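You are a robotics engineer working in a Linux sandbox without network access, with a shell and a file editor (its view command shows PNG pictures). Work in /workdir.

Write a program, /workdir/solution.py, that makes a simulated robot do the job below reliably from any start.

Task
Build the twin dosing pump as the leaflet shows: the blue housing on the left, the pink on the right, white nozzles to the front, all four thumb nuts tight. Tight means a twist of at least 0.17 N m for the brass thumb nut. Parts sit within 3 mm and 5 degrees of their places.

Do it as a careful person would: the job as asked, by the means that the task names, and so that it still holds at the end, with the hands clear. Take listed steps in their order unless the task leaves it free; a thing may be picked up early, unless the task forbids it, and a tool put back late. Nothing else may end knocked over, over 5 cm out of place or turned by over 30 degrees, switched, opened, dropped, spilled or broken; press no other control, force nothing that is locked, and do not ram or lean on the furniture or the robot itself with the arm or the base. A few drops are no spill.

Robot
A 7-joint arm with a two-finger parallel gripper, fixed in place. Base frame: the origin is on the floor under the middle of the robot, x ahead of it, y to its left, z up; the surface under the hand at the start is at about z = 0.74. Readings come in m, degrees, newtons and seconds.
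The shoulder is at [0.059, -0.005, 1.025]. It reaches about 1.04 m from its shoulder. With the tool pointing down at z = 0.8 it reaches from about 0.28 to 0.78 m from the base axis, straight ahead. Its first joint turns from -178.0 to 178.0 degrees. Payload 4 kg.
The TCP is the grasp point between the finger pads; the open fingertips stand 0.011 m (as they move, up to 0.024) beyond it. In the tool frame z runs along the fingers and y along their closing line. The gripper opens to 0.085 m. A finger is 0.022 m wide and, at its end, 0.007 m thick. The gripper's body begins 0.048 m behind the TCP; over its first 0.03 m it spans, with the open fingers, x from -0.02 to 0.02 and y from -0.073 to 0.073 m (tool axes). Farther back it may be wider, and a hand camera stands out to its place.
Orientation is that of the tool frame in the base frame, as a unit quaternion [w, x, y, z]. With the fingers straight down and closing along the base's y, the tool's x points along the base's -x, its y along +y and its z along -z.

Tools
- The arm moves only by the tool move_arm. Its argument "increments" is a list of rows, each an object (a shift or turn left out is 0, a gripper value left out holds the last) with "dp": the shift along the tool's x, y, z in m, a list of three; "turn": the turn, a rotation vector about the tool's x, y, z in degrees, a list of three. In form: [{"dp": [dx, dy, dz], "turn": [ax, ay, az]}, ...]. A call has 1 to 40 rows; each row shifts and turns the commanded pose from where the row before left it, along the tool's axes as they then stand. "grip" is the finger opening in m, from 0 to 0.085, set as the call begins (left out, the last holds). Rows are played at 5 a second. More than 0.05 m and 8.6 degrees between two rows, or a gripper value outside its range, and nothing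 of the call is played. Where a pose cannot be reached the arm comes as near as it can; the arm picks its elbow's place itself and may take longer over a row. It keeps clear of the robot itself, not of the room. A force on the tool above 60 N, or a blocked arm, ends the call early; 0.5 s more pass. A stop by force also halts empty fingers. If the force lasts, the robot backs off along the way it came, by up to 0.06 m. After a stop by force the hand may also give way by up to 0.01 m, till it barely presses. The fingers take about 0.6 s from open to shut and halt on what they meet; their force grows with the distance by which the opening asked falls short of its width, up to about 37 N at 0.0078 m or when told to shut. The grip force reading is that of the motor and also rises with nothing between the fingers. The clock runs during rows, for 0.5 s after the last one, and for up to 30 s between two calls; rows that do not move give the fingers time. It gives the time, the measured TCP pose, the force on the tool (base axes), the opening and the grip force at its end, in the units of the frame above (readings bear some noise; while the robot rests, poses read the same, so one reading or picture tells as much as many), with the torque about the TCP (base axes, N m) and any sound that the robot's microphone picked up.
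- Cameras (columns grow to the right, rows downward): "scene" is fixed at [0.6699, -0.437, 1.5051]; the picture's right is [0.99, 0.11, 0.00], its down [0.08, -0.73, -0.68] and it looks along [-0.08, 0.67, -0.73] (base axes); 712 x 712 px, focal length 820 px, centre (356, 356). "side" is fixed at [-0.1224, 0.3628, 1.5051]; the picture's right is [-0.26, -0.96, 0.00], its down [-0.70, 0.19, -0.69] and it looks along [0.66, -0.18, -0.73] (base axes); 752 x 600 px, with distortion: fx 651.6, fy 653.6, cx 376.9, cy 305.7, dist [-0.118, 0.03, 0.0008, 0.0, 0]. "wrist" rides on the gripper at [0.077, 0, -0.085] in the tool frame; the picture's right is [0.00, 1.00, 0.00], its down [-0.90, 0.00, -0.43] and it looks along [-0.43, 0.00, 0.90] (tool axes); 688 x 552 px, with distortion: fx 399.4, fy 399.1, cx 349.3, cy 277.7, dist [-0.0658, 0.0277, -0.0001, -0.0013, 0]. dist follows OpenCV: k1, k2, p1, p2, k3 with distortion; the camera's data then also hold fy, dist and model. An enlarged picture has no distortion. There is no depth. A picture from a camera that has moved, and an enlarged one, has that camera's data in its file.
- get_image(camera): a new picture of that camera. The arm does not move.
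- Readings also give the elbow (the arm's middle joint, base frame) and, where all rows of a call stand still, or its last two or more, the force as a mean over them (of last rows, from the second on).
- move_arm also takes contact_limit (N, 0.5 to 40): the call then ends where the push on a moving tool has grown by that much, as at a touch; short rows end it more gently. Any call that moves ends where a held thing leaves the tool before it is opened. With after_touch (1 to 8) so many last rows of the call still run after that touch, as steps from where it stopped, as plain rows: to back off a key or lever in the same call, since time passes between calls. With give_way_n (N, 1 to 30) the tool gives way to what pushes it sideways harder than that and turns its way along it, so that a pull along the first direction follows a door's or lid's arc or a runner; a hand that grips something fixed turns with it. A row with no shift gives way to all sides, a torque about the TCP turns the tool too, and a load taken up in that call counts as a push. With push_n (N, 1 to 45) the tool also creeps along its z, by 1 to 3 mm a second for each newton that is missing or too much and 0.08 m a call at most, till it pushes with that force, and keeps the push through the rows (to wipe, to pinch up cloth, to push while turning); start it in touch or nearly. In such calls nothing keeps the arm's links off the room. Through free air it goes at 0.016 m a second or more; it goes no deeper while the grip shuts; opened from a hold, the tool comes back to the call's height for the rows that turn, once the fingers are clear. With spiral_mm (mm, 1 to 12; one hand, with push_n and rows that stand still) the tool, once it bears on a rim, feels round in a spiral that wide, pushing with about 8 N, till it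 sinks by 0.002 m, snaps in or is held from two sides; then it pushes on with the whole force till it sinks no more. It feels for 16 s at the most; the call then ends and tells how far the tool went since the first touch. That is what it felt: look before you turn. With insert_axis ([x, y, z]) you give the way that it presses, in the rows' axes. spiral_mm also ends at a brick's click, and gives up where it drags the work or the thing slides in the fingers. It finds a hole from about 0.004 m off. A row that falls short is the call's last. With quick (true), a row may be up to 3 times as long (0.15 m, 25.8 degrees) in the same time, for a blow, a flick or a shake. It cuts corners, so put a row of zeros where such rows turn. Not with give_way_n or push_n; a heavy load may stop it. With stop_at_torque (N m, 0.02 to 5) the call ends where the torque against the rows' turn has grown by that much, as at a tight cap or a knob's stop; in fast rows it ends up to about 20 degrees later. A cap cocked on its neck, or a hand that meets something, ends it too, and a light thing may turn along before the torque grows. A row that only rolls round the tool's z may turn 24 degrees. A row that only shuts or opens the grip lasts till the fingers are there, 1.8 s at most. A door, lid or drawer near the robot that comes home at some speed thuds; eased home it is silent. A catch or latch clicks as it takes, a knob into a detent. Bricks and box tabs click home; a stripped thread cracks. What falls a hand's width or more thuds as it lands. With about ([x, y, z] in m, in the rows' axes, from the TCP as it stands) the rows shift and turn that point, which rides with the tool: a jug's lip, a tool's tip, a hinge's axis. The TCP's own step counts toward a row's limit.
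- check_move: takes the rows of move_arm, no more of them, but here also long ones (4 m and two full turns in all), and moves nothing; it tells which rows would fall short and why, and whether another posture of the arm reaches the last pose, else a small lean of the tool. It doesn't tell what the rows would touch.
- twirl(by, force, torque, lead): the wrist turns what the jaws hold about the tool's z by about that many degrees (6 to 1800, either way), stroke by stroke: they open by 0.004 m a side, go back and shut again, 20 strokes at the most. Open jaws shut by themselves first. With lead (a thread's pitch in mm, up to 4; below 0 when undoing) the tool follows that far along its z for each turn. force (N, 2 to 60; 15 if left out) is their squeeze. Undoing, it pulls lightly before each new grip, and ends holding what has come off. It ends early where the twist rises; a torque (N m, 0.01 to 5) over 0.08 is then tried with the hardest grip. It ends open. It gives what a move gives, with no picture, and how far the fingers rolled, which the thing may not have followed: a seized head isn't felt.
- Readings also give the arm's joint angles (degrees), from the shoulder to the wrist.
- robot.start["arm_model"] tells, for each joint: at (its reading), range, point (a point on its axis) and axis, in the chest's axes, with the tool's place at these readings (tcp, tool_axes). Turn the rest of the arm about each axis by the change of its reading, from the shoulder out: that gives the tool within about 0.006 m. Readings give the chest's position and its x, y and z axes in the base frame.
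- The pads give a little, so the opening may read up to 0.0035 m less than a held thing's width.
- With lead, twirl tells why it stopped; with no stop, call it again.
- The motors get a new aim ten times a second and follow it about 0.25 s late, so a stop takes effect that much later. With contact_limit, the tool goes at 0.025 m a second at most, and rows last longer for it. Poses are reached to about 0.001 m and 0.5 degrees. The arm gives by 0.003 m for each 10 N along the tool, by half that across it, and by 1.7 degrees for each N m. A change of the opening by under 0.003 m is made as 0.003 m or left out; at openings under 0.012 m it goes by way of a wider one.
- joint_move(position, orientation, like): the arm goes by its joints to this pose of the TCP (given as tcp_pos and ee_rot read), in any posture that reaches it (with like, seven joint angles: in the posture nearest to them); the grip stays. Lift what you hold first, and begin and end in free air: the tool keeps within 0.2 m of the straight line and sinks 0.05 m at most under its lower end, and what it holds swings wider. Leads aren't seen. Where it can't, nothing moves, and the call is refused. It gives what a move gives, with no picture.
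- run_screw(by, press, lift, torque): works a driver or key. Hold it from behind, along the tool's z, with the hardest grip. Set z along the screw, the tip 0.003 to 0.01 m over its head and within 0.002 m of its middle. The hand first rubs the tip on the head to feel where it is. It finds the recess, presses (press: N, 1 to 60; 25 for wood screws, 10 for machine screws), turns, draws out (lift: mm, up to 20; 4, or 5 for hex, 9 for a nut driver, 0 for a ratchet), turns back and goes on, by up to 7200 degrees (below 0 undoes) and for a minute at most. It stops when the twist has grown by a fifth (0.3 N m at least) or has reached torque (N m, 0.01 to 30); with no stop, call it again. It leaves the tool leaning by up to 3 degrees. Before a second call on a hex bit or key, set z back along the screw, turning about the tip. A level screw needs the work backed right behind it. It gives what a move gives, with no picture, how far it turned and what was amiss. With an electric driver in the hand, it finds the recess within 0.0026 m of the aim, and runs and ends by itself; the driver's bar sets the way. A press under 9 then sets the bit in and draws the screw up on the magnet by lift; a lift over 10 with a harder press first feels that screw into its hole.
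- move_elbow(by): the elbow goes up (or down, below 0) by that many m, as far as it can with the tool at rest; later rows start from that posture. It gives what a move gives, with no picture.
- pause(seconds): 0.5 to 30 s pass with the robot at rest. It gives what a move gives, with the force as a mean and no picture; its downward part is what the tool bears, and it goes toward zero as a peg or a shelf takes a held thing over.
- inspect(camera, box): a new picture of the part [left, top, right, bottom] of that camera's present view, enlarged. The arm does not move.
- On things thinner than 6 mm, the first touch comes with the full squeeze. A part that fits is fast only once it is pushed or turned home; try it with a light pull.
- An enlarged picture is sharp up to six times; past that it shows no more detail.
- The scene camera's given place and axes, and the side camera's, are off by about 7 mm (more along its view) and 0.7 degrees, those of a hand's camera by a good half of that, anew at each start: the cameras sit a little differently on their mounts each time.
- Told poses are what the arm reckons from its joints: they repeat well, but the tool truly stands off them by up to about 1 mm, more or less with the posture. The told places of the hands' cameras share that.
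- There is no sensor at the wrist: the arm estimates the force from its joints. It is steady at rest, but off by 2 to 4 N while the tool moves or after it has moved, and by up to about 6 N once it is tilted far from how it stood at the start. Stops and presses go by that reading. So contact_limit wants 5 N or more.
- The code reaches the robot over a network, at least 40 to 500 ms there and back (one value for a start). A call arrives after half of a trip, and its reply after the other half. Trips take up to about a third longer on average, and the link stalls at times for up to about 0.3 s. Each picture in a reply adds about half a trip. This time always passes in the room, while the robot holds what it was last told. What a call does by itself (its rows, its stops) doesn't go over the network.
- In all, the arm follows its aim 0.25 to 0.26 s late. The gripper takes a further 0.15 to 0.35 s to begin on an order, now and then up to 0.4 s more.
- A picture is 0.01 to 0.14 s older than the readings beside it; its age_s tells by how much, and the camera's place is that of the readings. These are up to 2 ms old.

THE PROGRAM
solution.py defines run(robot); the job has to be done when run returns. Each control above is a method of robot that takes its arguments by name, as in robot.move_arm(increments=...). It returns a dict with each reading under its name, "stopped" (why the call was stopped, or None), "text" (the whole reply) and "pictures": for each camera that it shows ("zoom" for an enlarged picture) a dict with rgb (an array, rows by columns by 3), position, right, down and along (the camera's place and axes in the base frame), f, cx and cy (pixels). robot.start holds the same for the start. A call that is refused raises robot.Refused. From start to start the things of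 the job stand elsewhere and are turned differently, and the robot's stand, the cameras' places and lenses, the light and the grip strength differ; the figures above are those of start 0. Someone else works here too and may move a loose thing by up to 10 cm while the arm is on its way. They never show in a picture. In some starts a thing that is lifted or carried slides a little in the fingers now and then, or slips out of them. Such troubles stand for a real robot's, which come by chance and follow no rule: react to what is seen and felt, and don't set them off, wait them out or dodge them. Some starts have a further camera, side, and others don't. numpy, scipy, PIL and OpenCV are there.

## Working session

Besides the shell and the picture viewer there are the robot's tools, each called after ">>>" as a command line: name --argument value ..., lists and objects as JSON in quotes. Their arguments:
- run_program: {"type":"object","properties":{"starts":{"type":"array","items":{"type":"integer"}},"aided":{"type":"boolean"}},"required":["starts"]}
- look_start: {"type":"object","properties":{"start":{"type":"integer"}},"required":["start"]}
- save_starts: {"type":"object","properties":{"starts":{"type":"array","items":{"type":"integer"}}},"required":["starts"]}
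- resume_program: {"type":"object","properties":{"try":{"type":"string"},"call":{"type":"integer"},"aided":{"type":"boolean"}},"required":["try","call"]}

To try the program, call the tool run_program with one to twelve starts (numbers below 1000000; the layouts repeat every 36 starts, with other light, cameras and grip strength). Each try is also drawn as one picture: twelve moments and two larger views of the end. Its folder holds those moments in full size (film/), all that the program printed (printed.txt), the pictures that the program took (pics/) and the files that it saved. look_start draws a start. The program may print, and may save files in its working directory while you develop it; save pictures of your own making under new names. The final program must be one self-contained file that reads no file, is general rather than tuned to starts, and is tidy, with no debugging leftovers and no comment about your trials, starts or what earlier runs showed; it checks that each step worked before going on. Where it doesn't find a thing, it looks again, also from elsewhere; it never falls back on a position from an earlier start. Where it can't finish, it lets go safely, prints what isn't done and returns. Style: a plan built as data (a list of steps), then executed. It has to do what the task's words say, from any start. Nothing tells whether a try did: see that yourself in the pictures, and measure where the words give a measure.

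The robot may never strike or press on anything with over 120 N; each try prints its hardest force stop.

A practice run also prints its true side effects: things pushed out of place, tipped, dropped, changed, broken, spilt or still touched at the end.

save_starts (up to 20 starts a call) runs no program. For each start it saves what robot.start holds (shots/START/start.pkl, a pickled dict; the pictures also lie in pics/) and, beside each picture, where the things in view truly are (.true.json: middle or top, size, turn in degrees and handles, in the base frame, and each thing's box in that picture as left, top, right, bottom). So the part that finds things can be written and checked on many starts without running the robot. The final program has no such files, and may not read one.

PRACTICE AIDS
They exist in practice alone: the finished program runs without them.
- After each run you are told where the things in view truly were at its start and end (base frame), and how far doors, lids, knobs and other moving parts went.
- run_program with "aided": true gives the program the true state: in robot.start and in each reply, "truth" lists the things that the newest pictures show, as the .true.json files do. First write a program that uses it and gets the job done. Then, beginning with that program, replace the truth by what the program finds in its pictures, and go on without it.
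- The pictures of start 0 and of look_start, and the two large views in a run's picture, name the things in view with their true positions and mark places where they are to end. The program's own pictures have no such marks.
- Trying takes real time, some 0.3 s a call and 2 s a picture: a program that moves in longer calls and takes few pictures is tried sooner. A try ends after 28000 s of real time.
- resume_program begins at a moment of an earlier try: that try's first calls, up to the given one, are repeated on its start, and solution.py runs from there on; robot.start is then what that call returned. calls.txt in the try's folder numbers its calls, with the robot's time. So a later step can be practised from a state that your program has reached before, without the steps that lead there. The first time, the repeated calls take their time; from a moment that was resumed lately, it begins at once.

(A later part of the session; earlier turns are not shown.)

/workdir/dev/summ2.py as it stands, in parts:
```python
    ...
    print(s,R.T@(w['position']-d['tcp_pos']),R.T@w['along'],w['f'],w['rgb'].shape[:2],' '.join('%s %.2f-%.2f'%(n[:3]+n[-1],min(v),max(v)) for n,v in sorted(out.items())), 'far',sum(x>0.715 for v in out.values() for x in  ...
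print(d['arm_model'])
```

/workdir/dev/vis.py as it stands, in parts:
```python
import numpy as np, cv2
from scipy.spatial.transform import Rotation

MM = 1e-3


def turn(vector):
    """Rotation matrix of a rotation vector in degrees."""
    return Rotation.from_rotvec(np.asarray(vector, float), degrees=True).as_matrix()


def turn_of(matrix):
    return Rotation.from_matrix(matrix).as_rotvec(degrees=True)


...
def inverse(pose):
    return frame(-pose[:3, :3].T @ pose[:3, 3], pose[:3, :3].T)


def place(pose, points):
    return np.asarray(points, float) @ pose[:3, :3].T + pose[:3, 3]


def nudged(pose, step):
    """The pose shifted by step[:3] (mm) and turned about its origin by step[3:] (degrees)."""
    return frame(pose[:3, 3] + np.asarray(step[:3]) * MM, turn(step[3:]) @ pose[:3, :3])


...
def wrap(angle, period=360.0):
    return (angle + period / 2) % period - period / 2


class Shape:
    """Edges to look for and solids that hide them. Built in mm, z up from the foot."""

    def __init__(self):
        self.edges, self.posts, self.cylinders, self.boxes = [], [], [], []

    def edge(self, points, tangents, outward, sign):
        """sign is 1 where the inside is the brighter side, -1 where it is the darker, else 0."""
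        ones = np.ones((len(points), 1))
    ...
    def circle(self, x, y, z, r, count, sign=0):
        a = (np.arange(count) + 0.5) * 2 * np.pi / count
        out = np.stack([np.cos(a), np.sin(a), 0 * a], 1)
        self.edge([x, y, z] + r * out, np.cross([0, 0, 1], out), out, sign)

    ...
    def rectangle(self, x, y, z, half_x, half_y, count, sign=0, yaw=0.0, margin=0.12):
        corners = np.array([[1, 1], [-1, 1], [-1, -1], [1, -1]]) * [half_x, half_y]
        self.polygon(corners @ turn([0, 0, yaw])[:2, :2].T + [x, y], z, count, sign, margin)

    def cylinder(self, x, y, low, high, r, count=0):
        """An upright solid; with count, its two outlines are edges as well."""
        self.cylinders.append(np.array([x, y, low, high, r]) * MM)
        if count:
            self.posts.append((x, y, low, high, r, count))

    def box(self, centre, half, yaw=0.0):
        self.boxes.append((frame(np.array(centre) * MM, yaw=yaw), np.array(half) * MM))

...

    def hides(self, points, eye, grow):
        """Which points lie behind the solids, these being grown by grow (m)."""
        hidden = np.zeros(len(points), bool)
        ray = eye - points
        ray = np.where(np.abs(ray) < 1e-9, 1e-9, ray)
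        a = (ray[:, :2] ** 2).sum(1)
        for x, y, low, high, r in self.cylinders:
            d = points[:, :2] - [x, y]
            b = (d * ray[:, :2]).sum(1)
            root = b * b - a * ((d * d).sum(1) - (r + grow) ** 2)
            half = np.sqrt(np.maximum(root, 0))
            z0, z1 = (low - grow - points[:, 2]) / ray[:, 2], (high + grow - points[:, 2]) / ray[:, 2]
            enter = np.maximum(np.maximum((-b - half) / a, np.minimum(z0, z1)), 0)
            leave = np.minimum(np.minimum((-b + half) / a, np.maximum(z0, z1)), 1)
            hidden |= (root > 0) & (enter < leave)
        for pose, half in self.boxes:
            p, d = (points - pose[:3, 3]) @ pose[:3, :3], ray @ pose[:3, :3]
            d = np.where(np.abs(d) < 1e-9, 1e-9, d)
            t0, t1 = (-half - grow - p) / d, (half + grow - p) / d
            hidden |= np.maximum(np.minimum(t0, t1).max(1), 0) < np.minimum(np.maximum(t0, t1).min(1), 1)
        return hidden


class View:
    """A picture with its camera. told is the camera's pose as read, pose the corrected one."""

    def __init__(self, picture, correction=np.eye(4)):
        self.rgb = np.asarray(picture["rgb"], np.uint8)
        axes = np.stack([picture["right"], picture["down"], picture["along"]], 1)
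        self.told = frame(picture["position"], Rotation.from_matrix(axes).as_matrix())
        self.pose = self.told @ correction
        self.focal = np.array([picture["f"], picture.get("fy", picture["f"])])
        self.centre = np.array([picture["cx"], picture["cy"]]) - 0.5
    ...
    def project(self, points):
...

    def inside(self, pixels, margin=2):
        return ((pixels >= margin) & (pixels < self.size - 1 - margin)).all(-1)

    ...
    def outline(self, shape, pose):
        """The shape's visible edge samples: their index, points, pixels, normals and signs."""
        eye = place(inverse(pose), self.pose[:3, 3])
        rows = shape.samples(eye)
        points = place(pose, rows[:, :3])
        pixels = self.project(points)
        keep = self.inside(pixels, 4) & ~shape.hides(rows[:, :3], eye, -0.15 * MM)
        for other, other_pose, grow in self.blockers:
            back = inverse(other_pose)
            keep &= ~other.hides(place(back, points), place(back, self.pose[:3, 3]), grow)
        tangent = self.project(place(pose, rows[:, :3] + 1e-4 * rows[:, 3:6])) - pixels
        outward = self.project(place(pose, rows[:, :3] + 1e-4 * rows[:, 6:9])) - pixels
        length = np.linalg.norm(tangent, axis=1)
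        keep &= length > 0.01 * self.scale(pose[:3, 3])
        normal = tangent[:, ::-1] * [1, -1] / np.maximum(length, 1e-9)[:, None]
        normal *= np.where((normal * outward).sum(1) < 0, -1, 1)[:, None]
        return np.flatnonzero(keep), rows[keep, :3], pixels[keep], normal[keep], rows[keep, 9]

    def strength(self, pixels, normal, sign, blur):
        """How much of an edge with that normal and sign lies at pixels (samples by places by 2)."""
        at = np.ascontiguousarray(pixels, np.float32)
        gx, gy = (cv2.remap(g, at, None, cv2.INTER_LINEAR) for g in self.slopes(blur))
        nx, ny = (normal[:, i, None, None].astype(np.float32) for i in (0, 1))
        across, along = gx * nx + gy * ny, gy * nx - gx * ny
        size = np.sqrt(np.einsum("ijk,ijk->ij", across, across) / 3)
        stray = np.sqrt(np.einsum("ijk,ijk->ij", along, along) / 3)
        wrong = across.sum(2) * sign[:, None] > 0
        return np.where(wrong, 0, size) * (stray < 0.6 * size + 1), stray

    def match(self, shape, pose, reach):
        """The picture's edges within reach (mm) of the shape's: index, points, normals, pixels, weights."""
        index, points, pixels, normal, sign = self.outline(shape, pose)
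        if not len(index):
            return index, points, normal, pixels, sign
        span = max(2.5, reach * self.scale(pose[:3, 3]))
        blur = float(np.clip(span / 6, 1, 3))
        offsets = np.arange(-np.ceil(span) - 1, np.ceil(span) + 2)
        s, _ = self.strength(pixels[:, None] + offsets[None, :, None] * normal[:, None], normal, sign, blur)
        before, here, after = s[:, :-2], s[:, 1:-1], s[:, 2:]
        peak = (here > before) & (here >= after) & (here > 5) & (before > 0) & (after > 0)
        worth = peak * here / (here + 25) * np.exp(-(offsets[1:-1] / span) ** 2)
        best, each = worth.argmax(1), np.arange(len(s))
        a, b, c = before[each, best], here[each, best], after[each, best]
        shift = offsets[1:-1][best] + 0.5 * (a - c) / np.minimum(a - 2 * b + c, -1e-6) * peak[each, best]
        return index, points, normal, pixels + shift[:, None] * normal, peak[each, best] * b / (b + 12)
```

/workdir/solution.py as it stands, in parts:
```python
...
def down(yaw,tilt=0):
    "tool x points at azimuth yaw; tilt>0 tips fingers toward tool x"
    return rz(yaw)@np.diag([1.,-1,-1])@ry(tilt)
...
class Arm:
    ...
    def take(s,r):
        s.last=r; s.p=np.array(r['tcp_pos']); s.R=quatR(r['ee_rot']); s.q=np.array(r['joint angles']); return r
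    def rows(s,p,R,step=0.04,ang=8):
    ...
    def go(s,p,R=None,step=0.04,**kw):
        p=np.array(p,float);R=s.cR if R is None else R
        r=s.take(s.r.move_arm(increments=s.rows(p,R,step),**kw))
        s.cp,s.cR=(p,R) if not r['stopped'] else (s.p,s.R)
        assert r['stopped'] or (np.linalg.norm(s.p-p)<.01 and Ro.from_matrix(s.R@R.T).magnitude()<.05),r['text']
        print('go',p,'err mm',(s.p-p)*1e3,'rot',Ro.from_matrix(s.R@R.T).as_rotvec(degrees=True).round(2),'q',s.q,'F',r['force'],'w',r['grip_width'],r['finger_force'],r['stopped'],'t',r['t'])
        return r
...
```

```bash
cd /workdir/dev
python3 - <<'E'
s=open('vis.py').read()
s=s.replace('''import numpy as np, cv2
from scipy.spatial.transform import Rotation

MM = 1e-3

''','''"""Builds the twin dosing pump of the leaflet, guided by the wrist camera.

Lengths are in metres and angles in degrees, except where a name or a comment says mm.
A pose is a 4 by 4 matrix. The frame of a part has its origin in the middle of its foot.
"""
from collections import namedtuple
from dataclasses import dataclass
from itertools import combinations, product

import cv2
import numpy as np
from scipy.spatial.transform import Rotation

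MM = 1e-3
UP = np.array([0.0, 0.0, 1.0])


class Trouble(Exception):
    """Something did not work, and the step has to be tried afresh."""


# ---------------------------------------------------------------- geometry

''')
s=s.replace('''class View:
    """A picture''','''# ---------------------------------------------------------------- pictures

class View:
    """A picture''')
s=s.replace('''    def hides(self, points, eye, grow):''','''    def skin(self):
        """Points that cover the solids' sides and tops."""
        if self._skin is None:
            points = []
            for x, y, low, high, r in self.cylinders:
                rings = [(r, z) for z in spaced(low, high, 3 * MM)] + [(q, high) for q in spaced(0, r, 5 * MM)]
                for q, z in rings:
                    a = spaced(0, 2 * np.pi, min(0.6, 2.5 * MM / max(q, 1e-4)))
                    points.append(np.stack([x + q * np.cos(a), y + q * np.sin(a), z + 0 * a], 1))
            for pose, half in self.boxes:
                step = np.clip(np.sort(half)[1] / 6, 2.5 * MM, 10 * MM)
                grid = np.stack(np.meshgrid(*(spaced(-h, h, step) for h in half)), -1).reshape(-1, 3)
                points.append(place(pose, grid[(np.abs(grid) >= half - 1e-9).any(1)]))
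            self._skin = np.vstack(points)
        return self._skin

    def gap(self, points):
        """How far the nearest of the points is from the boxes; below 0 where it is inside."""
        nearest = np.inf
        for pose, half in self.boxes:
            out = np.abs((points - pose[:3, 3]) @ pose[:3, :3]) - half
            distance = np.linalg.norm(np.maximum(out, 0), axis=1) + np.minimum(out.max(1), 0)
            nearest = distance.min(initial=nearest)
        return nearest

    def hides(self, points, eye, grow):''')
s=s.replace('''        self.edges, self.posts, self.cylinders, self.boxes = [], [], [], []
''','''        self.edges, self.posts, self.cylinders, self.boxes = [], [], [], []
        self._skin = None
''')
s=s.replace('''class Shape:''','''def spaced(first, last, step):
    return np.linspace(first, last, int(np.ceil(abs(last - first) / step)) + 1)


class Shape:''')
s=s.replace('''    def inside(self''','''    def flat(self, corner, size, z, step):
        """The picture laid out on the level z, x along its columns, with a mask of what it covers."""
        x, y = (corner[i] + step * np.arange(size[i]) for i in (0, 1))
        grid = np.stack([*np.meshgrid(x, y), np.full((len(y), len(x)), z)], -1)
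        pixels = self.project(grid)
        image = cv2.remap(self.rgb, pixels.astype(np.float32), None, cv2.INTER_CUBIC)
        return image, self.inside(pixels)

    def inside(self''')
s=s.replace('''        return np.flatnonzero(keep), rows[keep, :3], pixels[keep], normal[keep], rows[keep, 9]''','''        return np.flatnonzero(keep), rows[keep, :3], pixels[keep], normal[keep], rows[keep, 9]''')
s=s.replace("(stray < 0.6 * size + 1), stray","(stray < 0.6 * size + 1)").replace("s, _ = self.strength","s = self.strength")
s+='''

Fit = namedtuple("Fit", "pose share count doubt")


def misfit(view, pose, points, normal, found):
    """Distances (mm) of model points from the edges found, and their change with a nudge of the pose."""
    world = place(pose, points)
    pixels, scale = view.project(world), view.scale(pose[:3, 3])
    slope = np.stack([((view.project(world + 0.1 * MM * axis) - pixels) * normal).sum(1)
                      for axis in np.eye(3)], 1) / (0.1 * scale)
    lever = np.cross((world - pose[:3, 3]) / MM, slope) * np.pi / 180
    return ((pixels - found) * normal).sum(1) / scale, np.hstack([slope, lever])


def offset(pose, origin):
    """The nudge that takes origin to pose."""
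    return np.concatenate([(pose[:3, 3] - origin[:3, 3]) / MM, turn_of(pose[:3, :3] @ origin[:3, :3].T)])


def fit(shape, pose, views, spread, reaches=(1.5, 0.8, 0.4), expected=None, axes=np.eye(3)):
    """Moves the shape onto the pictures' edges.

    spread tells how far (mm, degrees, along the given axes) it may be from expected. share is the
    part of its visible outline that then lies on an edge, doubt the error left in each direction.
    """
    expected = pose if expected is None else expected
    basis = np.kron(np.eye(2), axes)
    prior = basis @ np.diag(np.asarray(spread, float) ** -2) @ basis.T
    for reach in reaches:
        matches = [view.match(shape, pose, reach)[1:] for view in views]
        for _ in range(4):
            matrix, pull, good, count = prior.copy(), prior @ offset(pose, expected), 0, 0
            for view, (points, normal, found, weight) in zip(views, matches):
                pixel = 1 / view.scale(pose[:3, 3])
                error, slopes = misfit(view, pose, points, normal, found)
                trust = weight / (1 + (error / max(reach / 4, 0.6 * pixel)) ** 2) / max(0.12, 0.6 * pixel) ** 2
                matrix += slopes.T @ (slopes * trust[:, None])
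                pull += slopes.T @ (error * trust)
                good += ((weight > 0) & (np.abs(error) < max(0.25, 0.9 * pixel))).sum()
                count += len(points)
            pose = nudged(pose, -np.linalg.solve(matrix, pull))
    return Fit(pose, good / max(count, 12), count, np.sqrt(np.diag(np.linalg.inv(matrix))))


def seek(shape, poses, views, shifts, grain):
    """Of all the poses, each moved by all the shifts (m, grain mm apart), the one that fits best."""
    best, best_score = poses[0], -1.0
    for pose in poses:
        total, count = np.zeros(len(shifts)), 0
        for view in views:
            _, points, _, normal, sign = view.outline(shape, pose)
            if len(points):
                blur = float(np.clip(0.6 * grain * view.scale(pose[:3, 3]), 1, 5))
                pixels = view.project(place(pose, points)[:, None] + shifts)
                s = view.strength(pixels, normal, sign, blur)
                total += (s / (s + 20)).sum(0)
                count += len(points)
        if total.max() / (count + 10) > best_score:
            best_score = total.max() / (count + 10)
            best = frame(pose[:3, 3] + shifts[total.argmax()], pose[:3, :3])
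    return best


def lattice(*ranges):
    """All combinations of the values (mm) along x, y and z, as shifts in m."""
    return np.array(list(product(*ranges)), float) * MM


def spun(pose, angles):
    return [pose @ frame(yaw=angle) for angle in angles]
'''
open('p1_vision.py','w').write(s)
E
cat > p2_parts.py <<'E'


# ---------------------------------------------------------------- the parts (sizes in mm)

TABLE_Z = 0.74
TRAY_FLOOR = 4.0
DECK, DISC, SHAFT_TOP, STUD_TOP = 54.5, 57.0, 69.2, 112.0
SHAFT_X, STUD, PIN_CIRCLE = 56.0, 28.5, 18.0
ROTOR_TOP, PIN_TOP, PLATE_TOP = 7.9, 31.0, 48.7
PINS = PIN_CIRCLE * np.array([[1, 0], [-1, 0], [0, 1], [0, -1]])
LEFT, RIGHT = -1, 1


def drive_shape():
    """The labelled front faces -y."""
    shape = Shape()
    shape.box([0, 0, DECK / 2], [112.5, 52.5, DECK / 2])
    for x in (-SHAFT_X, SHAFT_X):
        shape.circle(x, 0, DISC, 25, 40, 1)
        shape.circle(x, 0, DECK, 27, 48, -1)
        shape.cylinder(x, 0, DECK, DISC, 25)
        shape.rectangle(x, 0, SHAFT_TOP, 3.45, 3.45, 4, 1)
        shape.box([x, 0, SHAFT_TOP - 6], [3.5, 3.5, 6])
        for corner in (-STUD, STUD):
            shape.circle(x + corner, corner, STUD_TOP, 1.52, 12)
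            shape.cylinder(x + corner, corner, DECK, 99.5, 4.2)
            shape.cylinder(x + corner, corner, 103, STUD_TOP - 1, 2.5, 6)
    return shape


def rotor_shape():
    shape = Shape()
    shape.circle(0, 0, ROTOR_TOP, 25, 64)
    shape.cylinder(0, 0, 0, ROTOR_TOP, 25)
    shape.rectangle(0, 0, ROTOR_TOP, 4.35, 4.35, 4)
    for x, y in PINS:
        shape.circle(x, y, PIN_TOP, 1.52, 12)
        shape.cylinder(x, y, ROTOR_TOP, PIN_TOP - 1, 2.5, 8)
    return shape


def roller_shape():
    shape = Shape()
    shape.circle(0, 0, 16, 2.92, 24, -1)
    shape.circle(0, 0, 16, 7, 40, 1)
    shape.circle(0, 0, 0, 7, 32)
    shape.cylinder(0, 0, 0, 16, 7, 6)
    return shape


def cage_shape():
    shape = Shape()
    shape.circle(0, 0, 4.7, 24, 64)
    shape.cylinder(0, 0, 0, 4.7, 24)
    shape.cylinder(0, 0, 4.7, 14.5, 7.45, 3)
    for x, y in PINS:
        shape.circle(x, y, 4.7, 2.97, 16)
    return shape


def housing_shape():
    """The nozzles point to -y. The lid is clear, so it hides nothing."""
    shape = Shape()
    shape.circle(0, 0, 45, 30.95, 56)
    shape.circle(0, 0, 45, 27.3, 56)
    shape.cylinder(0, 0, 0, 45, 30.95)
    shape.rectangle(0, 0, PLATE_TOP, 36.8, 36.8, 12)
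    for corner in (-STUD, STUD):
        shape.circle(corner, corner, PLATE_TOP, 3.28, 16)
    shape.box([0, 0, 55], [14, 6, 6.4], -45)
    shape.rectangle(0, 0, 61.5, 13.7, 5.8, 7, 0, -45, 0.2)
    return shape


def housing_bulk():
    shape = housing_shape()
    shape.box([0, 0, 47], [37, 37, 2])
    for x in (-14, 14):
        shape.box([x, -36, 25], [5, 10, 5])
    return shape


def nut_shape():
    shape = Shape()
    shape.circle(0, 0, 13, 2.8, 32, -1)
    shape.circle(0, 0, 13, 12.1, 54)
    shape.cylinder(0, 0, 4, 13, 11.7)
    return shape


@dataclass(eq=False)
class Kind:
    name: str
    shape: Shape
    radius: float
    height: float
    period: float      # it looks the same after this turn; 0 if it is round
    rings: tuple       # the level of its most telling circles, then their radii
    grips: tuple       # the closing direction (None for any) and the width of each way to hold it
    tip: float         # the level of the fingertips on it
    ledge: float       # the level of what lies under the fingertips
    bulk: Shape = None

    def __post_init__(self):
        self.bulk = self.bulk or self.shape


HANDLE = ((45, 11.8), (-45, 27.4))
DRIVE = Kind("drive", drive_shape(), 115, STUD_TOP, 180, (DECK + 1, 26.5), (), 0, 0)
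ROTOR = Kind("rotor", rotor_shape(), 25, PIN_TOP, 90, (ROTOR_TOP, 25), ((None, 50),), 1.5, 0)
ROLLER = Kind("roller", roller_shape(), 7, 16, 0, (16, 2.9, 7), ((None, 14),), 7, 0)
CAGE = Kind("roller cage", cage_shape(), 24, 15, 90, (4.7, 24), ((None, 14.9),), 8, 4.7)
BLUE = Kind("blue housing", housing_shape(), 52, 62, 360, (45, 27.3, 31), HANDLE, 50.5, PLATE_TOP, housing_bulk())
PINK = Kind("pink housing", housing_shape(), 52, 62, 360, (45, 27.3, 31), HANDLE, 50.5, PLATE_TOP, housing_bulk())
NUT = Kind("thumb nut", nut_shape(), 12.5, 13, 0, (13, 2.8, 12.1), ((None, 24.6),), 4.5, 0)


@dataclass(eq=False)
class Thing:
    kind: Kind
    pose: np.ndarray
    merit: float = 0.0

    @property
    def position(self):
        return self.pose[:3, 3]

    @property
    def middle(self):
        return place(self.pose, [0, 0, self.kind.height * MM / 2])
E
cat > p3_hand.py <<'E'


# ---------------------------------------------------------------- the hand

FLIP = np.diag([1.0, -1.0, -1.0])
WIDE_OPEN = 85.0


def fingertip(opening):
    """How far (mm) the fingertips stand beyond the TCP at that opening (mm)."""
    return 24.1 - 57 + np.sqrt(57 ** 2 - (opening / 2 - 6) ** 2)


def hand_shape(opening, closing_to=None):
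    """The hand as boxes in the tool frame; with closing_to, all that the fingers pass over as they shut."""
    shape, half = Shape(), opening / 2
    inner = half if closing_to is None else closing_to / 2
    tip = fingertip(2 * inner)
    for side in (-1, 1):
        for x, near, far, top, bottom in ((11, inner, half + 7.5, tip - 38, tip),
                                          (8, half + 7, half + 14.5, tip - 38, tip - 6.5),
                                          (14, inner + 2, half + 24, tip - 48, tip - 29),
                                          (20, 0, 55 + 0.42 * half, -80, tip - 42)):
            shape.box([0, side * (near + far) / 2, (top + bottom) / 2], [x, (far - near) / 2, (bottom - top) / 2])
    shape.box([0, 0, -200], [50, 50, 125])
    shape.box([70, 0, -112], [38, 28, 45])
    shape.box([-55, 0, -125], [30, 50, 50])
    return shape


def pointing(heading, tilt=0.0):
    """Fingers down and the camera's side towards heading; tilt swings the fingers that way."""
    return turn([0, 0, heading]) @ FLIP @ turn([0, tilt, 0])


def heading_of(pose):
    return float(np.degrees(np.arctan2(pose[0, 1], -pose[1, 1])))


def raised(pose, height):
    return frame(pose[:3, 3] + height * UP, pose[:3, :3])


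class Hand:
    """Moves the tool to poses, and keeps track of the pose that the arm was last told to take."""

    def __init__(self, robot):
        self.robot = robot
        model, chest = robot.start["arm_model"], np.array(robot.start["chest position"])
        joints = np.array(model["point"])
        self.shoulder = chest + [*joints[0, :2], joints[1, 2]]
        self.length = np.linalg.norm(joints[5] - model["tcp"])
        upper, lower = np.linalg.norm(joints[3] - joints[1]), np.linalg.norm(joints[5] - joints[3])
        self.span = [np.sqrt(upper ** 2 + lower ** 2 + 2 * upper * lower * np.cos(np.radians(bend)))
                     for bend in (141, 20)]
        self.skew = np.zeros(3)
        self.read(robot.start)
        self.aim, self.doubt = self.pose.copy(), np.full(6, 0.05)
        wrist = robot.start["joint angles"][6]
        self.twist = wrist + wrap(heading_of(self.pose) - self.bearing(self.pose[:3, 3]) - wrist)

    def read(self, reply):
        w, x, y, z = reply["ee_rot"]
        self.reply = reply
        self.pose = frame(np.array(reply["tcp_pos"]) + self.skew, Rotation.from_quat([x, y, z, w]).as_matrix())
        self.opening = reply["grip_width"] / MM
        return reply

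    def learn(self, pose):
        """The tool scatters a little about its aim, so each reading betters the estimate of that aim."""
        error = offset(pose, self.aim)
        for part, limit in ((slice(0, 3), 2.0), (slice(3, 6), 1.0)):
            if np.abs(error[part]).max() > limit:
                self.doubt[part] += 1.0
        gain = self.doubt / (self.doubt + np.repeat([0.08, 0.05], 3))
        self.aim, self.doubt = nudged(self.aim, gain * error), (1 - gain) * self.doubt

    def resume(self, reply):
        """Takes up the pose at which a call that steers by itself has left the tool."""
        self.read(reply)
        self.aim, self.doubt = self.pose.copy(), np.full(6, 0.3)
        self.twist = self.twist_at(self.aim, np.inf)
        return reply

    def bearing(self, point):
        return float(np.degrees(np.arctan2(point[1] - self.shoulder[1], point[0] - self.shoulder[0])))

    def around(self, bearing, distance, z):
        return np.append(self.shoulder[:2] + turn([0, 0, bearing])[:2, 0] * distance, z)

    def twist_at(self, pose, limit=186):
        """The wrist's turn at that pose: the one nearest to its present turn that its range allows."""
        twist = heading_of(pose) - self.bearing(pose[:3, 3])
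        near = self.twist + wrap(twist - self.twist)
        return near if abs(near) <= limit else wrap(twist)

    def stretch(self, pose):
        """From the shoulder to the wrist at that pose."""
        return pose[:3, 3] - self.length * pose[:3, 2] - self.shoulder

    def reaches(self, pose):
        return self.span[0] <= np.linalg.norm(self.stretch(pose)) <= self.span[1]

    def within_reach(self, pose):
        """The pose, moved towards the robot or away from it as far as the arm needs."""
        arm = self.stretch(pose)
        length = np.clip(np.linalg.norm(arm), *self.span)
        level = np.sqrt(max(length ** 2 - arm[2] ** 2, 0.01))
        return frame(pose[:3, 3] + np.append(arm[:2] * (level / np.linalg.norm(arm[:2]) - 1), 0), pose[:3, :3])

    def line(self, start, end, step, angle=8.0):
        change = offset(end, start)
        count = int(max(1, np.ceil(np.linalg.norm(change[:3]) * MM / step),
                        np.ceil(np.linalg.norm(change[3:]) / angle)))
        return [nudged(start, change * (i + 1) / count) for i in range(count)]

    def follow(self, poses, grip=None, **limits):
        """Plays the poses as rows. Returns why the call stopped, or None."""
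        for first in range(0, len(poses), 40):
            rows, aim, way = [], self.aim, np.zeros(6)
            for pose in poses[first:first + 40]:
                shift = np.round(place(inverse(aim), pose[:3, 3]), 4)
                swing = np.round(turn_of(aim[:3, :3].T @ pose[:3, :3]), 2)
                rows.append({"dp": shift.tolist(), "turn": swing.tolist()})
                aim = aim @ frame(shift, turn(swing))
                way += np.repeat([np.linalg.norm(shift) / MM, np.linalg.norm(swing)], 3)
            if grip is not None:
                limits["grip"] = float(np.clip(grip, 0, WIDE_OPEN)) * MM
            start = self.aim
            reply = self.read(self.robot.move_arm(increments=rows, **limits))
            if reply["stopped"]:
                trail = [start] + poses[first:first + 40]
                self.aim = nearest_on(trail, self.pose[:3, 3])
                self.doubt += np.repeat([0.05, 0.005], 3)
            else:
                self.aim = aim
                self.doubt += (way * np.repeat([0.002, 0.001], 3)) ** 2 + np.repeat([0.002, 0.0005], 3)
            self.learn(self.pose)
            self.twist = self.twist_along(start, poses[first:first + 40])
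            if reply["stopped"]:
                return reply["stopped"]
        return None

    def twist_along(self, start, poses):
        """The wrist's turn after those rows, counted on through whole turns."""
        done = int(np.argmin([np.linalg.norm(offset(pose, self.aim) * np.repeat([1, 5], 3)) for pose in poses]))
        for pose in [start] + poses[:done] + [self.aim]:
            self.twist = self.twist_at(pose, np.inf)
        return self.twist

    def run(self, poses, grip=None):
        """Plays rows that are to meet nothing."""
        stopped = self.follow(poses, grip)
        if stopped:
            raise Trouble("a move was stopped: " + stopped)
        error = offset(self.pose, poses[-1])
        if np.linalg.norm(error[:3]) > 8 or np.linalg.norm(error[3:]) > 3:
            raise Trouble("the arm fell short of its aim")

    def go(self, pose, grip=None, step=0.03):
        self.run(self.line(self.aim, pose, step) + [pose], grip)

    def feel(self, pose, force, step=1.5 * MM):
        """Goes straight to the pose unless it meets something; returns the way left to go, in mm."""
        self.follow(self.line(self.aim, pose, step, 2.0), contact_limit=force)
        return float(np.linalg.norm(self.pose[:3, 3] - pose[:3, 3]) / MM)

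    def set_grip(self, opening):
        self.follow([self.aim], opening)
        self.follow([self.aim])
        return self.opening

    def travel(self, goal, level, grip=None):
        """Rises to the level, crosses over to the goal with the wrist inside its range, and comes down."""
        start = self.aim
        ends = [self.within_reach(raised(pose, max(0.0, level - pose[2, 3]))) for pose in (start, goal)]
        headings = [self.twist + self.bearing(start[:3, 3]), self.twist_at(goal) + self.bearing(goal[:3, 3])]
        leans = [turn_of(pointing(heading).T @ pose[:3, :3]) for heading, pose in zip(headings, ends)]
        swing = abs(headings[1] - headings[0]) + np.linalg.norm(leans[1] - leans[0])
        count = int(max(1, np.ceil(np.linalg.norm(ends[1][:3, 3] - ends[0][:3, 3]) / 0.03), np.ceil(swing / 8)))
        way = [ends[0]]
        for share in np.arange(1, count + 1) / count:
            position, heading, lean = (a + share * (b - a) for a, b in ([e[:3, 3] for e in ends], headings, leans))
            way.append(self.within_reach(frame(position, pointing(heading) @ turn(lean))))
        poses = []
        for a, b in zip([start] + way, way + [goal]):
            poses += self.line(a, b, 0.035, 8.3)
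        self.run(poses + [goal], grip)


def nearest_on(trail, point):
    """The pose along the trail of poses that lies nearest to the point."""
    spots = []
    for a, b in zip(trail, trail[1:]):
        step = b[:3, 3] - a[:3, 3]
        share = np.clip((point - a[:3, 3]) @ step / max(step @ step, 1e-12), 0, 1)
        spots.append(nudged(a, share * offset(b, a)))
    return min(spots, key=lambda pose: np.linalg.norm(pose[:3, 3] - point))
E
cat > e4.py <<'E'
import pickle
def run(robot):
    h=Hand(robot); log=[]
    def pic(tag,box=None):
        p=robot.get_image(camera='wrist')['pictures']['wrist'] if box is None else robot.inspect(camera='wrist',box=box)['pictures']['zoom']
        log.append(dict(tag=tag,pic=p,pose=h.pose,aim=h.aim,w=h.opening)); return p
    def say(tag): print(tag,offset(h.pose,h.aim).round(2),h.reply['joint angles'],round(h.twist),h.reply['t'])
    dr=[t for t in robot.start['truth'] if t['name']=='pump drive'][0]
    c=np.array(dr['centre']); az=h.bearing(c)
    side=1 if h.bearing(h.pose[:3,3])>az else -1
    for r,tilt,sg in ((0.56,24,1),(0.44,0,-1)):
        for d in (48,24,0,-24,-48):
            b=az+d*side*sg
            h.travel(frame(h.around(b,r,1.08),pointing(b,tilt)),1.08); say('s'); pic('survey')
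    for tw,tilt in ((0,0),(0,25),(-70,20),(-150,0),(70,20),(150,0)):
        R=pointing(az+tw,tilt)
        eye=R@[-0.3,0,0.95]
        goal=h.within_reach(frame(c-eye*0.23-R@[.077,0,-.085],R))
        h.travel(goal,0.93); say('c'); p=pic('calib')
        v=View(p)
        for sx in (-1,1):
            X=c+turn([0,0,dr['yaw']])@[sx*.056,0,.02]; u=v.project(X); hh=v.scale(X)*66
            u=np.clip(u,[hh,hh*.8],[688-hh,552-hh*.8])
            pic('calibz',[float(x) for x in (u[0]-hh,u[1]-hh*.8,u[0]+hh,u[1]+hh*.8)])
    print(robot.check_move(increments=[{'dp':[0,0,-.05]},{'dp':[1,0,0]}]))
    print(robot.check_move(increments=[{'dp':[0,0,-.05]}]))
    pickle.dump(dict(log=log,start=robot.start),open('log.pkl','wb'))
E
cat p1_vision.py p2_parts.py p3_hand.py e4.py > ../solution.py; python3 -c "import runpy;runpy.run_path('../solution.py')"
```

```text
(no output)
```

>>> run_program --starts '[4,31]' --aided true

```text
start 4: the program ran to its end; ended at 55 s after 46 calls; force stops 0; side effects: none; picture: runs/011_start4/film.png
truly, at the start (base frame, m): pump drive middle [0.551, 0.24, 0.796], turned 70.0 degrees; rotor middle [0.354, 0.323, 0.759], turned -47.0 degrees; roller middle [0.248, 0.488, 0.752], turned -142.0 degrees; roller middle [0.22, 0.457, 0.752], turned 144.0 degrees; roller middle [0.299, 0.484, 0.752], turned 153.0 degrees; roller middle [0.3, 0.545, 0.752], turned -117.0 degrees; roller cage middle [0.416, 0.381, 0.751], turned -47.0 degrees; blue pump housing middle [0.46, 0.456, 0.775], turned -47.0 degrees; rotor middle [0.661, 0.067, 0.759], turned -45.0 degrees; roller middle [0.723, -0.129, 0.748], turned 146.0 degrees; roller middle [0.747, -0.075, 0.752], turned 23.0 degrees; roller middle [0.767, -0.045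, 0.752], turned 148.0 degrees; roller middle [0.92, 0.098, 0.752], turned -25.0 degrees; roller cage middle [0.721, 0.127, 0.751], turned -45.0 degrees; pink pump housing middle [0.798, 0.168, 0.775], turned -45.0 degrees; brass thumb nut middle [0.344, 0.498, 0.75], turned -128.0 degrees
truly, at the end (base frame, m): pump drive middle [0.551, 0.24, 0.796], turned 70.0 degrees; rotor middle [0.354, 0.323, 0.759], turned -47.0 degrees; roller middle [0.248, 0.488, 0.752], turned -142.0 degrees; roller middle [0.22, 0.457, 0.752], turned 144.0 degrees; roller middle [0.299, 0.484, 0.752], turned 153.0 degrees; roller middle [0.3, 0.545, 0.752], turned -117.0 degrees; roller cage middle [0.416, 0.381, 0.751], turned -47.0 degrees; blue pump housing middle [0.46, 0.456, 0.775], turned -47.0 degrees; rotor middle [0.661, 0.067, 0.759], turned -45.0 degrees; roller middle [0.723, -0.129, 0.748], turned 146.0 degrees; roller middle [0.747, -0.075, 0.752], turned 23.0 degrees; roller middle [0.767, -0.045, 0.752], turned 148.0 degrees; roller middle [0.92, 0.098, 0.752], turned -25.0 degrees; roller cage middle [0.721, 0.127, 0.751], turned -45.0 degrees; pink pump housing middle [0.798, 0.168, 0.775], turned -45.0 degrees; brass thumb nut middle [0.344, 0.498, 0.75], turned -128.0 degrees
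ut', 'centre': [0.344, 0.498, 0.75], 'size': [0.025, 0.025, 0.013], 'yaw': -128.0, 'tilt': 0, 'foot_top_z': [0.744, 0.757]}], 'pictures': {}}
{'stopped': None, 'text': 'every row is in reach', 'every row is in reach': '', 'truth': [{'name': 'pump drive', 'centre': [0.551, 0.24, 0.796], 'size': [0.225, 0.105, 0.112], 'yaw': 70.0, 'tilt': 0, 'foot_top_z': [0.74, 0.852]}, {'name': 'rotor', 'centre': [0.354, 0.323, 0.759], 'size': [0.05, 0.05, 0.031], 'yaw': -47.0, 'tilt': 0, 'foot_top_z': [0.744, 0.775]}, {'name': 'roller', 'centre': [0.248, 0.488, 0.752], 'size': [0.014, 0.014, 0.016], 'yaw': -142.0, 'tilt': 0, 'foot_top_z': [0.744, 0.76]}, {'name': 'roller', 'centre': [0.22, 0.457, 0.752], 'size': [0.014, 0.014, 0.016], 'yaw': 144.0, 'tilt': 0, 'foot_top_z': [0.744, 0.76]}, {'name': 'roller', 'centre': [0.299, 0.484, 0.752], 'size': [0.014, 0.014, 0.016], 'yaw': 153.0, 'tilt': 0, 'foot_top_z': [0.744, 0.76]}, {'name': 'roller', 'centre': [0.3, 0.545, 0.752], 'size': [0.014, 0.014, 0.016], 'yaw': -117.0, 'tilt': 0, 'foot_top_z': [0.744, 0.76]}, {'name': 'roller cage', 'centre': [0.416, 0.381, 0.751], 'size': [0.048, 0.048, 0.015], 'yaw': -47.0, 'tilt': 0, 'foot_top_z': [0.744, 0.759]}, {'name': 'blue pump housing', 'centre': [0.46, 0.456, 0.775], 'size': [0.074, 0.083, 0.062], 'yaw': -47.0, 'tilt': 0, 'foot_top_z': [0.744, 0.806]}, {'name': 'rotor', 'centre': [0.661, 0.067, 0.759], 'size': [0.05, 0.05, 0.031], 'yaw': -45.0, 'tilt': 0, 'foot_top_z': [0.744, 0.775]}, {'name': 'roller', 'centre': [0.723, -0.129, 0.748], 'size': [0.014, 0.014, 0.016], 'yaw': 146.0, 'tilt': 0, 'foot_top_z': [0.74, 0.756]}, {'name': 'roller', 'centre': [0.747, -0.075, 0.752], 'size': [0.014, 0.014, 0.016], 'yaw': 23.0, 'tilt': 0, 'foot_top_z': [0.744, 0.76]}, {'name': 'roller', 'centre': [0.767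, -0.045, 0.752], 'size': [0.014, 0.014, 0.016], 'yaw': 148.0, 'tilt': 0, 'foot_top_z': [0.744, 0.76]}, {'name': 'roller', 'centre': [0.92, 0.098, 0.752], 'size': [0.014, 0.014, 0.016], 'yaw': -25.0, 'tilt': 0, 'foot_top_z': [0.744, 0.76]}, {'name': 'roller cage', 'centre': [0.721, 0.127, 0.751], 'size': [0.048, 0.048, 0.015], 'yaw': -45.0, 'tilt': 0, 'foot_top_z': [0.744, 0.759]}, {'name': 'pink pump housing', 'centre': [0.798, 0.168, 0.775], 'size': [0.074, 0.083, 0.062], 'yaw': -45.0, 'tilt': 0, 'foot_top_z': [0.744, 0.806]}, {'name': 'brass thumb nut', 'centre': [0.344, 0.498, 0.75], 'size': [0.025, 0.025, 0.013], 'yaw': -128.0, 'tilt': 0, 'foot_top_z': [0.744, 0.757]}], 'pictures': {}}

start 31: the program ran to its end; ended at 61 s after 46 calls; force stops 0; side effects: none; picture: runs/011_start31/film.png
truly, at the start (base frame, m): pump drive middle [0.395, -0.227, 0.796], turned -108.0 degrees; rotor middle [0.355, -0.025, 0.759], turned -88.0 degrees; roller middle [0.266, 0.026, 0.748], turned 163.0 degrees; roller middle [0.336, 0.134, 0.752], turned -75.0 degrees; roller middle [0.493, 0.177, 0.752], turned 131.0 degrees; roller middle [0.337, 0.029, 0.752], turned -138.0 degrees; roller cage middle [0.44, -0.021, 0.751], turned -88.0 degrees; blue pump housing middle [0.522, 0.008, 0.775], turned -88.0 degrees; rotor middle [0.366, -0.43, 0.759], turned -88.0 degrees; roller middle [0.3, -0.51, 0.748], turned -74.0 degrees; roller middle [0.468, -0.499, 0.752], turned -157.0 degrees; roller middle [0.261, -0.525, 0.748], turned -54.0 degrees; roller middle [0.415, -0.59, 0.752], turned 126.0 degrees; roller cage middle [0.451, -0.427, 0.751], turned -88.0 degrees; pink pump housing middle [0.535, -0.45, 0.775], turned -88.0 degrees;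 brass thumb nut middle [0.46, 0.1, 0.75], turned -88.0 degrees
truly, at the end (base frame, m): pump drive middle [0.395, -0.227, 0.796], turned -108.0 degrees; rotor middle [0.355, -0.025, 0.759], turned -88.0 degrees; roller middle [0.266, 0.026, 0.748], turned 163.0 degrees; roller middle [0.336, 0.134, 0.752], turned -75.0 degrees; roller middle [0.493, 0.177, 0.752], turned 131.0 degrees; roller middle [0.337, 0.029, 0.752], turned -138.0 degrees; roller cage middle [0.44, -0.021, 0.751], turned -88.0 degrees; blue pump housing middle [0.522, 0.008, 0.775], turned -88.0 degrees; rotor middle [0.366, -0.43, 0.759], turned -88.0 degrees; roller middle [0.3, -0.51, 0.748], turned -74.0 degrees; roller middle [0.468, -0.499, 0.752], turned -157.0 degrees; roller middle [0.261, -0.525, 0.748], turned -54.0 degrees; roller middle [0.415, -0.59, 0.752], turned 126.0 degrees; roller cage middle [0.451, -0.427, 0.751], turned -88.0 degrees; pink pump housing middle [0.535, -0.45, 0.775], turned -88.0 degrees; brass thumb nut middle [0.46, 0.1, 0.75], turned -88.0 degrees
t', 'centre': [0.46, 0.1, 0.75], 'size': [0.025, 0.025, 0.013], 'yaw': -88.0, 'tilt': 0, 'foot_top_z': [0.744, 0.757]}], 'pictures': {}}
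{'stopped': None, 'text': 'every row is in reach', 'every row is in reach': '', 'truth': [{'name': 'pump drive', 'centre': [0.395, -0.227, 0.796], 'size': [0.225, 0.105, 0.112], 'yaw': -108.0, 'tilt': 0, 'foot_top_z': [0.74, 0.852]}, {'name': 'rotor', 'centre': [0.355, -0.025, 0.759], 'size': [0.05, 0.05, 0.031], 'yaw': -88.0, 'tilt': 0, 'foot_top_z': [0.744, 0.775]}, {'name': 'roller', 'centre': [0.266, 0.026, 0.748], 'size': [0.014, 0.014, 0.016], 'yaw': 163.0, 'tilt': 0, 'foot_top_z': [0.74, 0.756]}, {'name': 'roller', 'centre': [0.336, 0.134, 0.752], 'size': [0.014, 0.014, 0.016], 'yaw': -75.0, 'tilt': 0, 'foot_top_z': [0.744, 0.76]}, {'name': 'roller', 'centre': [0.493, 0.177, 0.752], 'size': [0.014, 0.014, 0.016], 'yaw': 131.0, 'tilt': 0, 'foot_top_z': [0.744, 0.76]}, {'name': 'roller', 'centre': [0.337, 0.029, 0.752], 'size': [0.014, 0.014, 0.016], 'yaw': -138.0, 'tilt': 0, 'foot_top_z': [0.744, 0.76]}, {'name': 'roller cage', 'centre': [0.44, -0.021, 0.751], 'size': [0.048, 0.048, 0.015], 'yaw': -88.0, 'tilt': 0, 'foot_top_z': [0.744, 0.759]}, {'name': 'blue pump housing', 'centre': [0.522, 0.008, 0.775], 'size': [0.074, 0.083, 0.062], 'yaw': -88.0, 'tilt': 0, 'foot_top_z': [0.744, 0.806]}, {'name': 'rotor', 'centre': [0.366, -0.43, 0.759], 'size': [0.05, 0.05, 0.031], 'yaw': -88.0, 'tilt': 0, 'foot_top_z': [0.744, 0.775]}, {'name': 'roller', 'centre': [0.3, -0.51, 0.748], 'size': [0.014, 0.014, 0.016], 'yaw': -74.0, 'tilt': 0, 'foot_top_z': [0.74, 0.756]}, {'name': 'roller', 'centre': [0.468, -0.499, 0.752], 'size': [0.014, 0.014, 0.016], 'yaw': -157.0, 'tilt': 0, 'foot_top_z': [0.744, 0.76]}, {'name': 'roller', 'centre': [0.261, -0.525, 0.748], 'size': [0.014, 0.014, 0.016], 'yaw': -54.0, 'tilt': 0, 'foot_top_z': [0.74, 0.756]}, {'name': 'roller', 'centre': [0.415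, -0.59, 0.752], 'size': [0.014, 0.014, 0.016], 'yaw': 126.0, 'tilt': 0, 'foot_top_z': [0.744, 0.76]}, {'name': 'roller cage', 'centre': [0.451, -0.427, 0.751], 'size': [0.048, 0.048, 0.015], 'yaw': -88.0, 'tilt': 0, 'foot_top_z': [0.744, 0.759]}, {'name': 'pink pump housing', 'centre': [0.535, -0.45, 0.775], 'size': [0.074, 0.083, 0.062], 'yaw': -88.0, 'tilt': 0, 'foot_top_z': [0.744, 0.806]}, {'name': 'brass thumb nut', 'centre': [0.46, 0.1, 0.75], 'size': [0.025, 0.025, 0.013], 'yaw': -88.0, 'tilt': 0, 'foot_top_z': [0.744, 0.757]}], 'pictures': {}}
```

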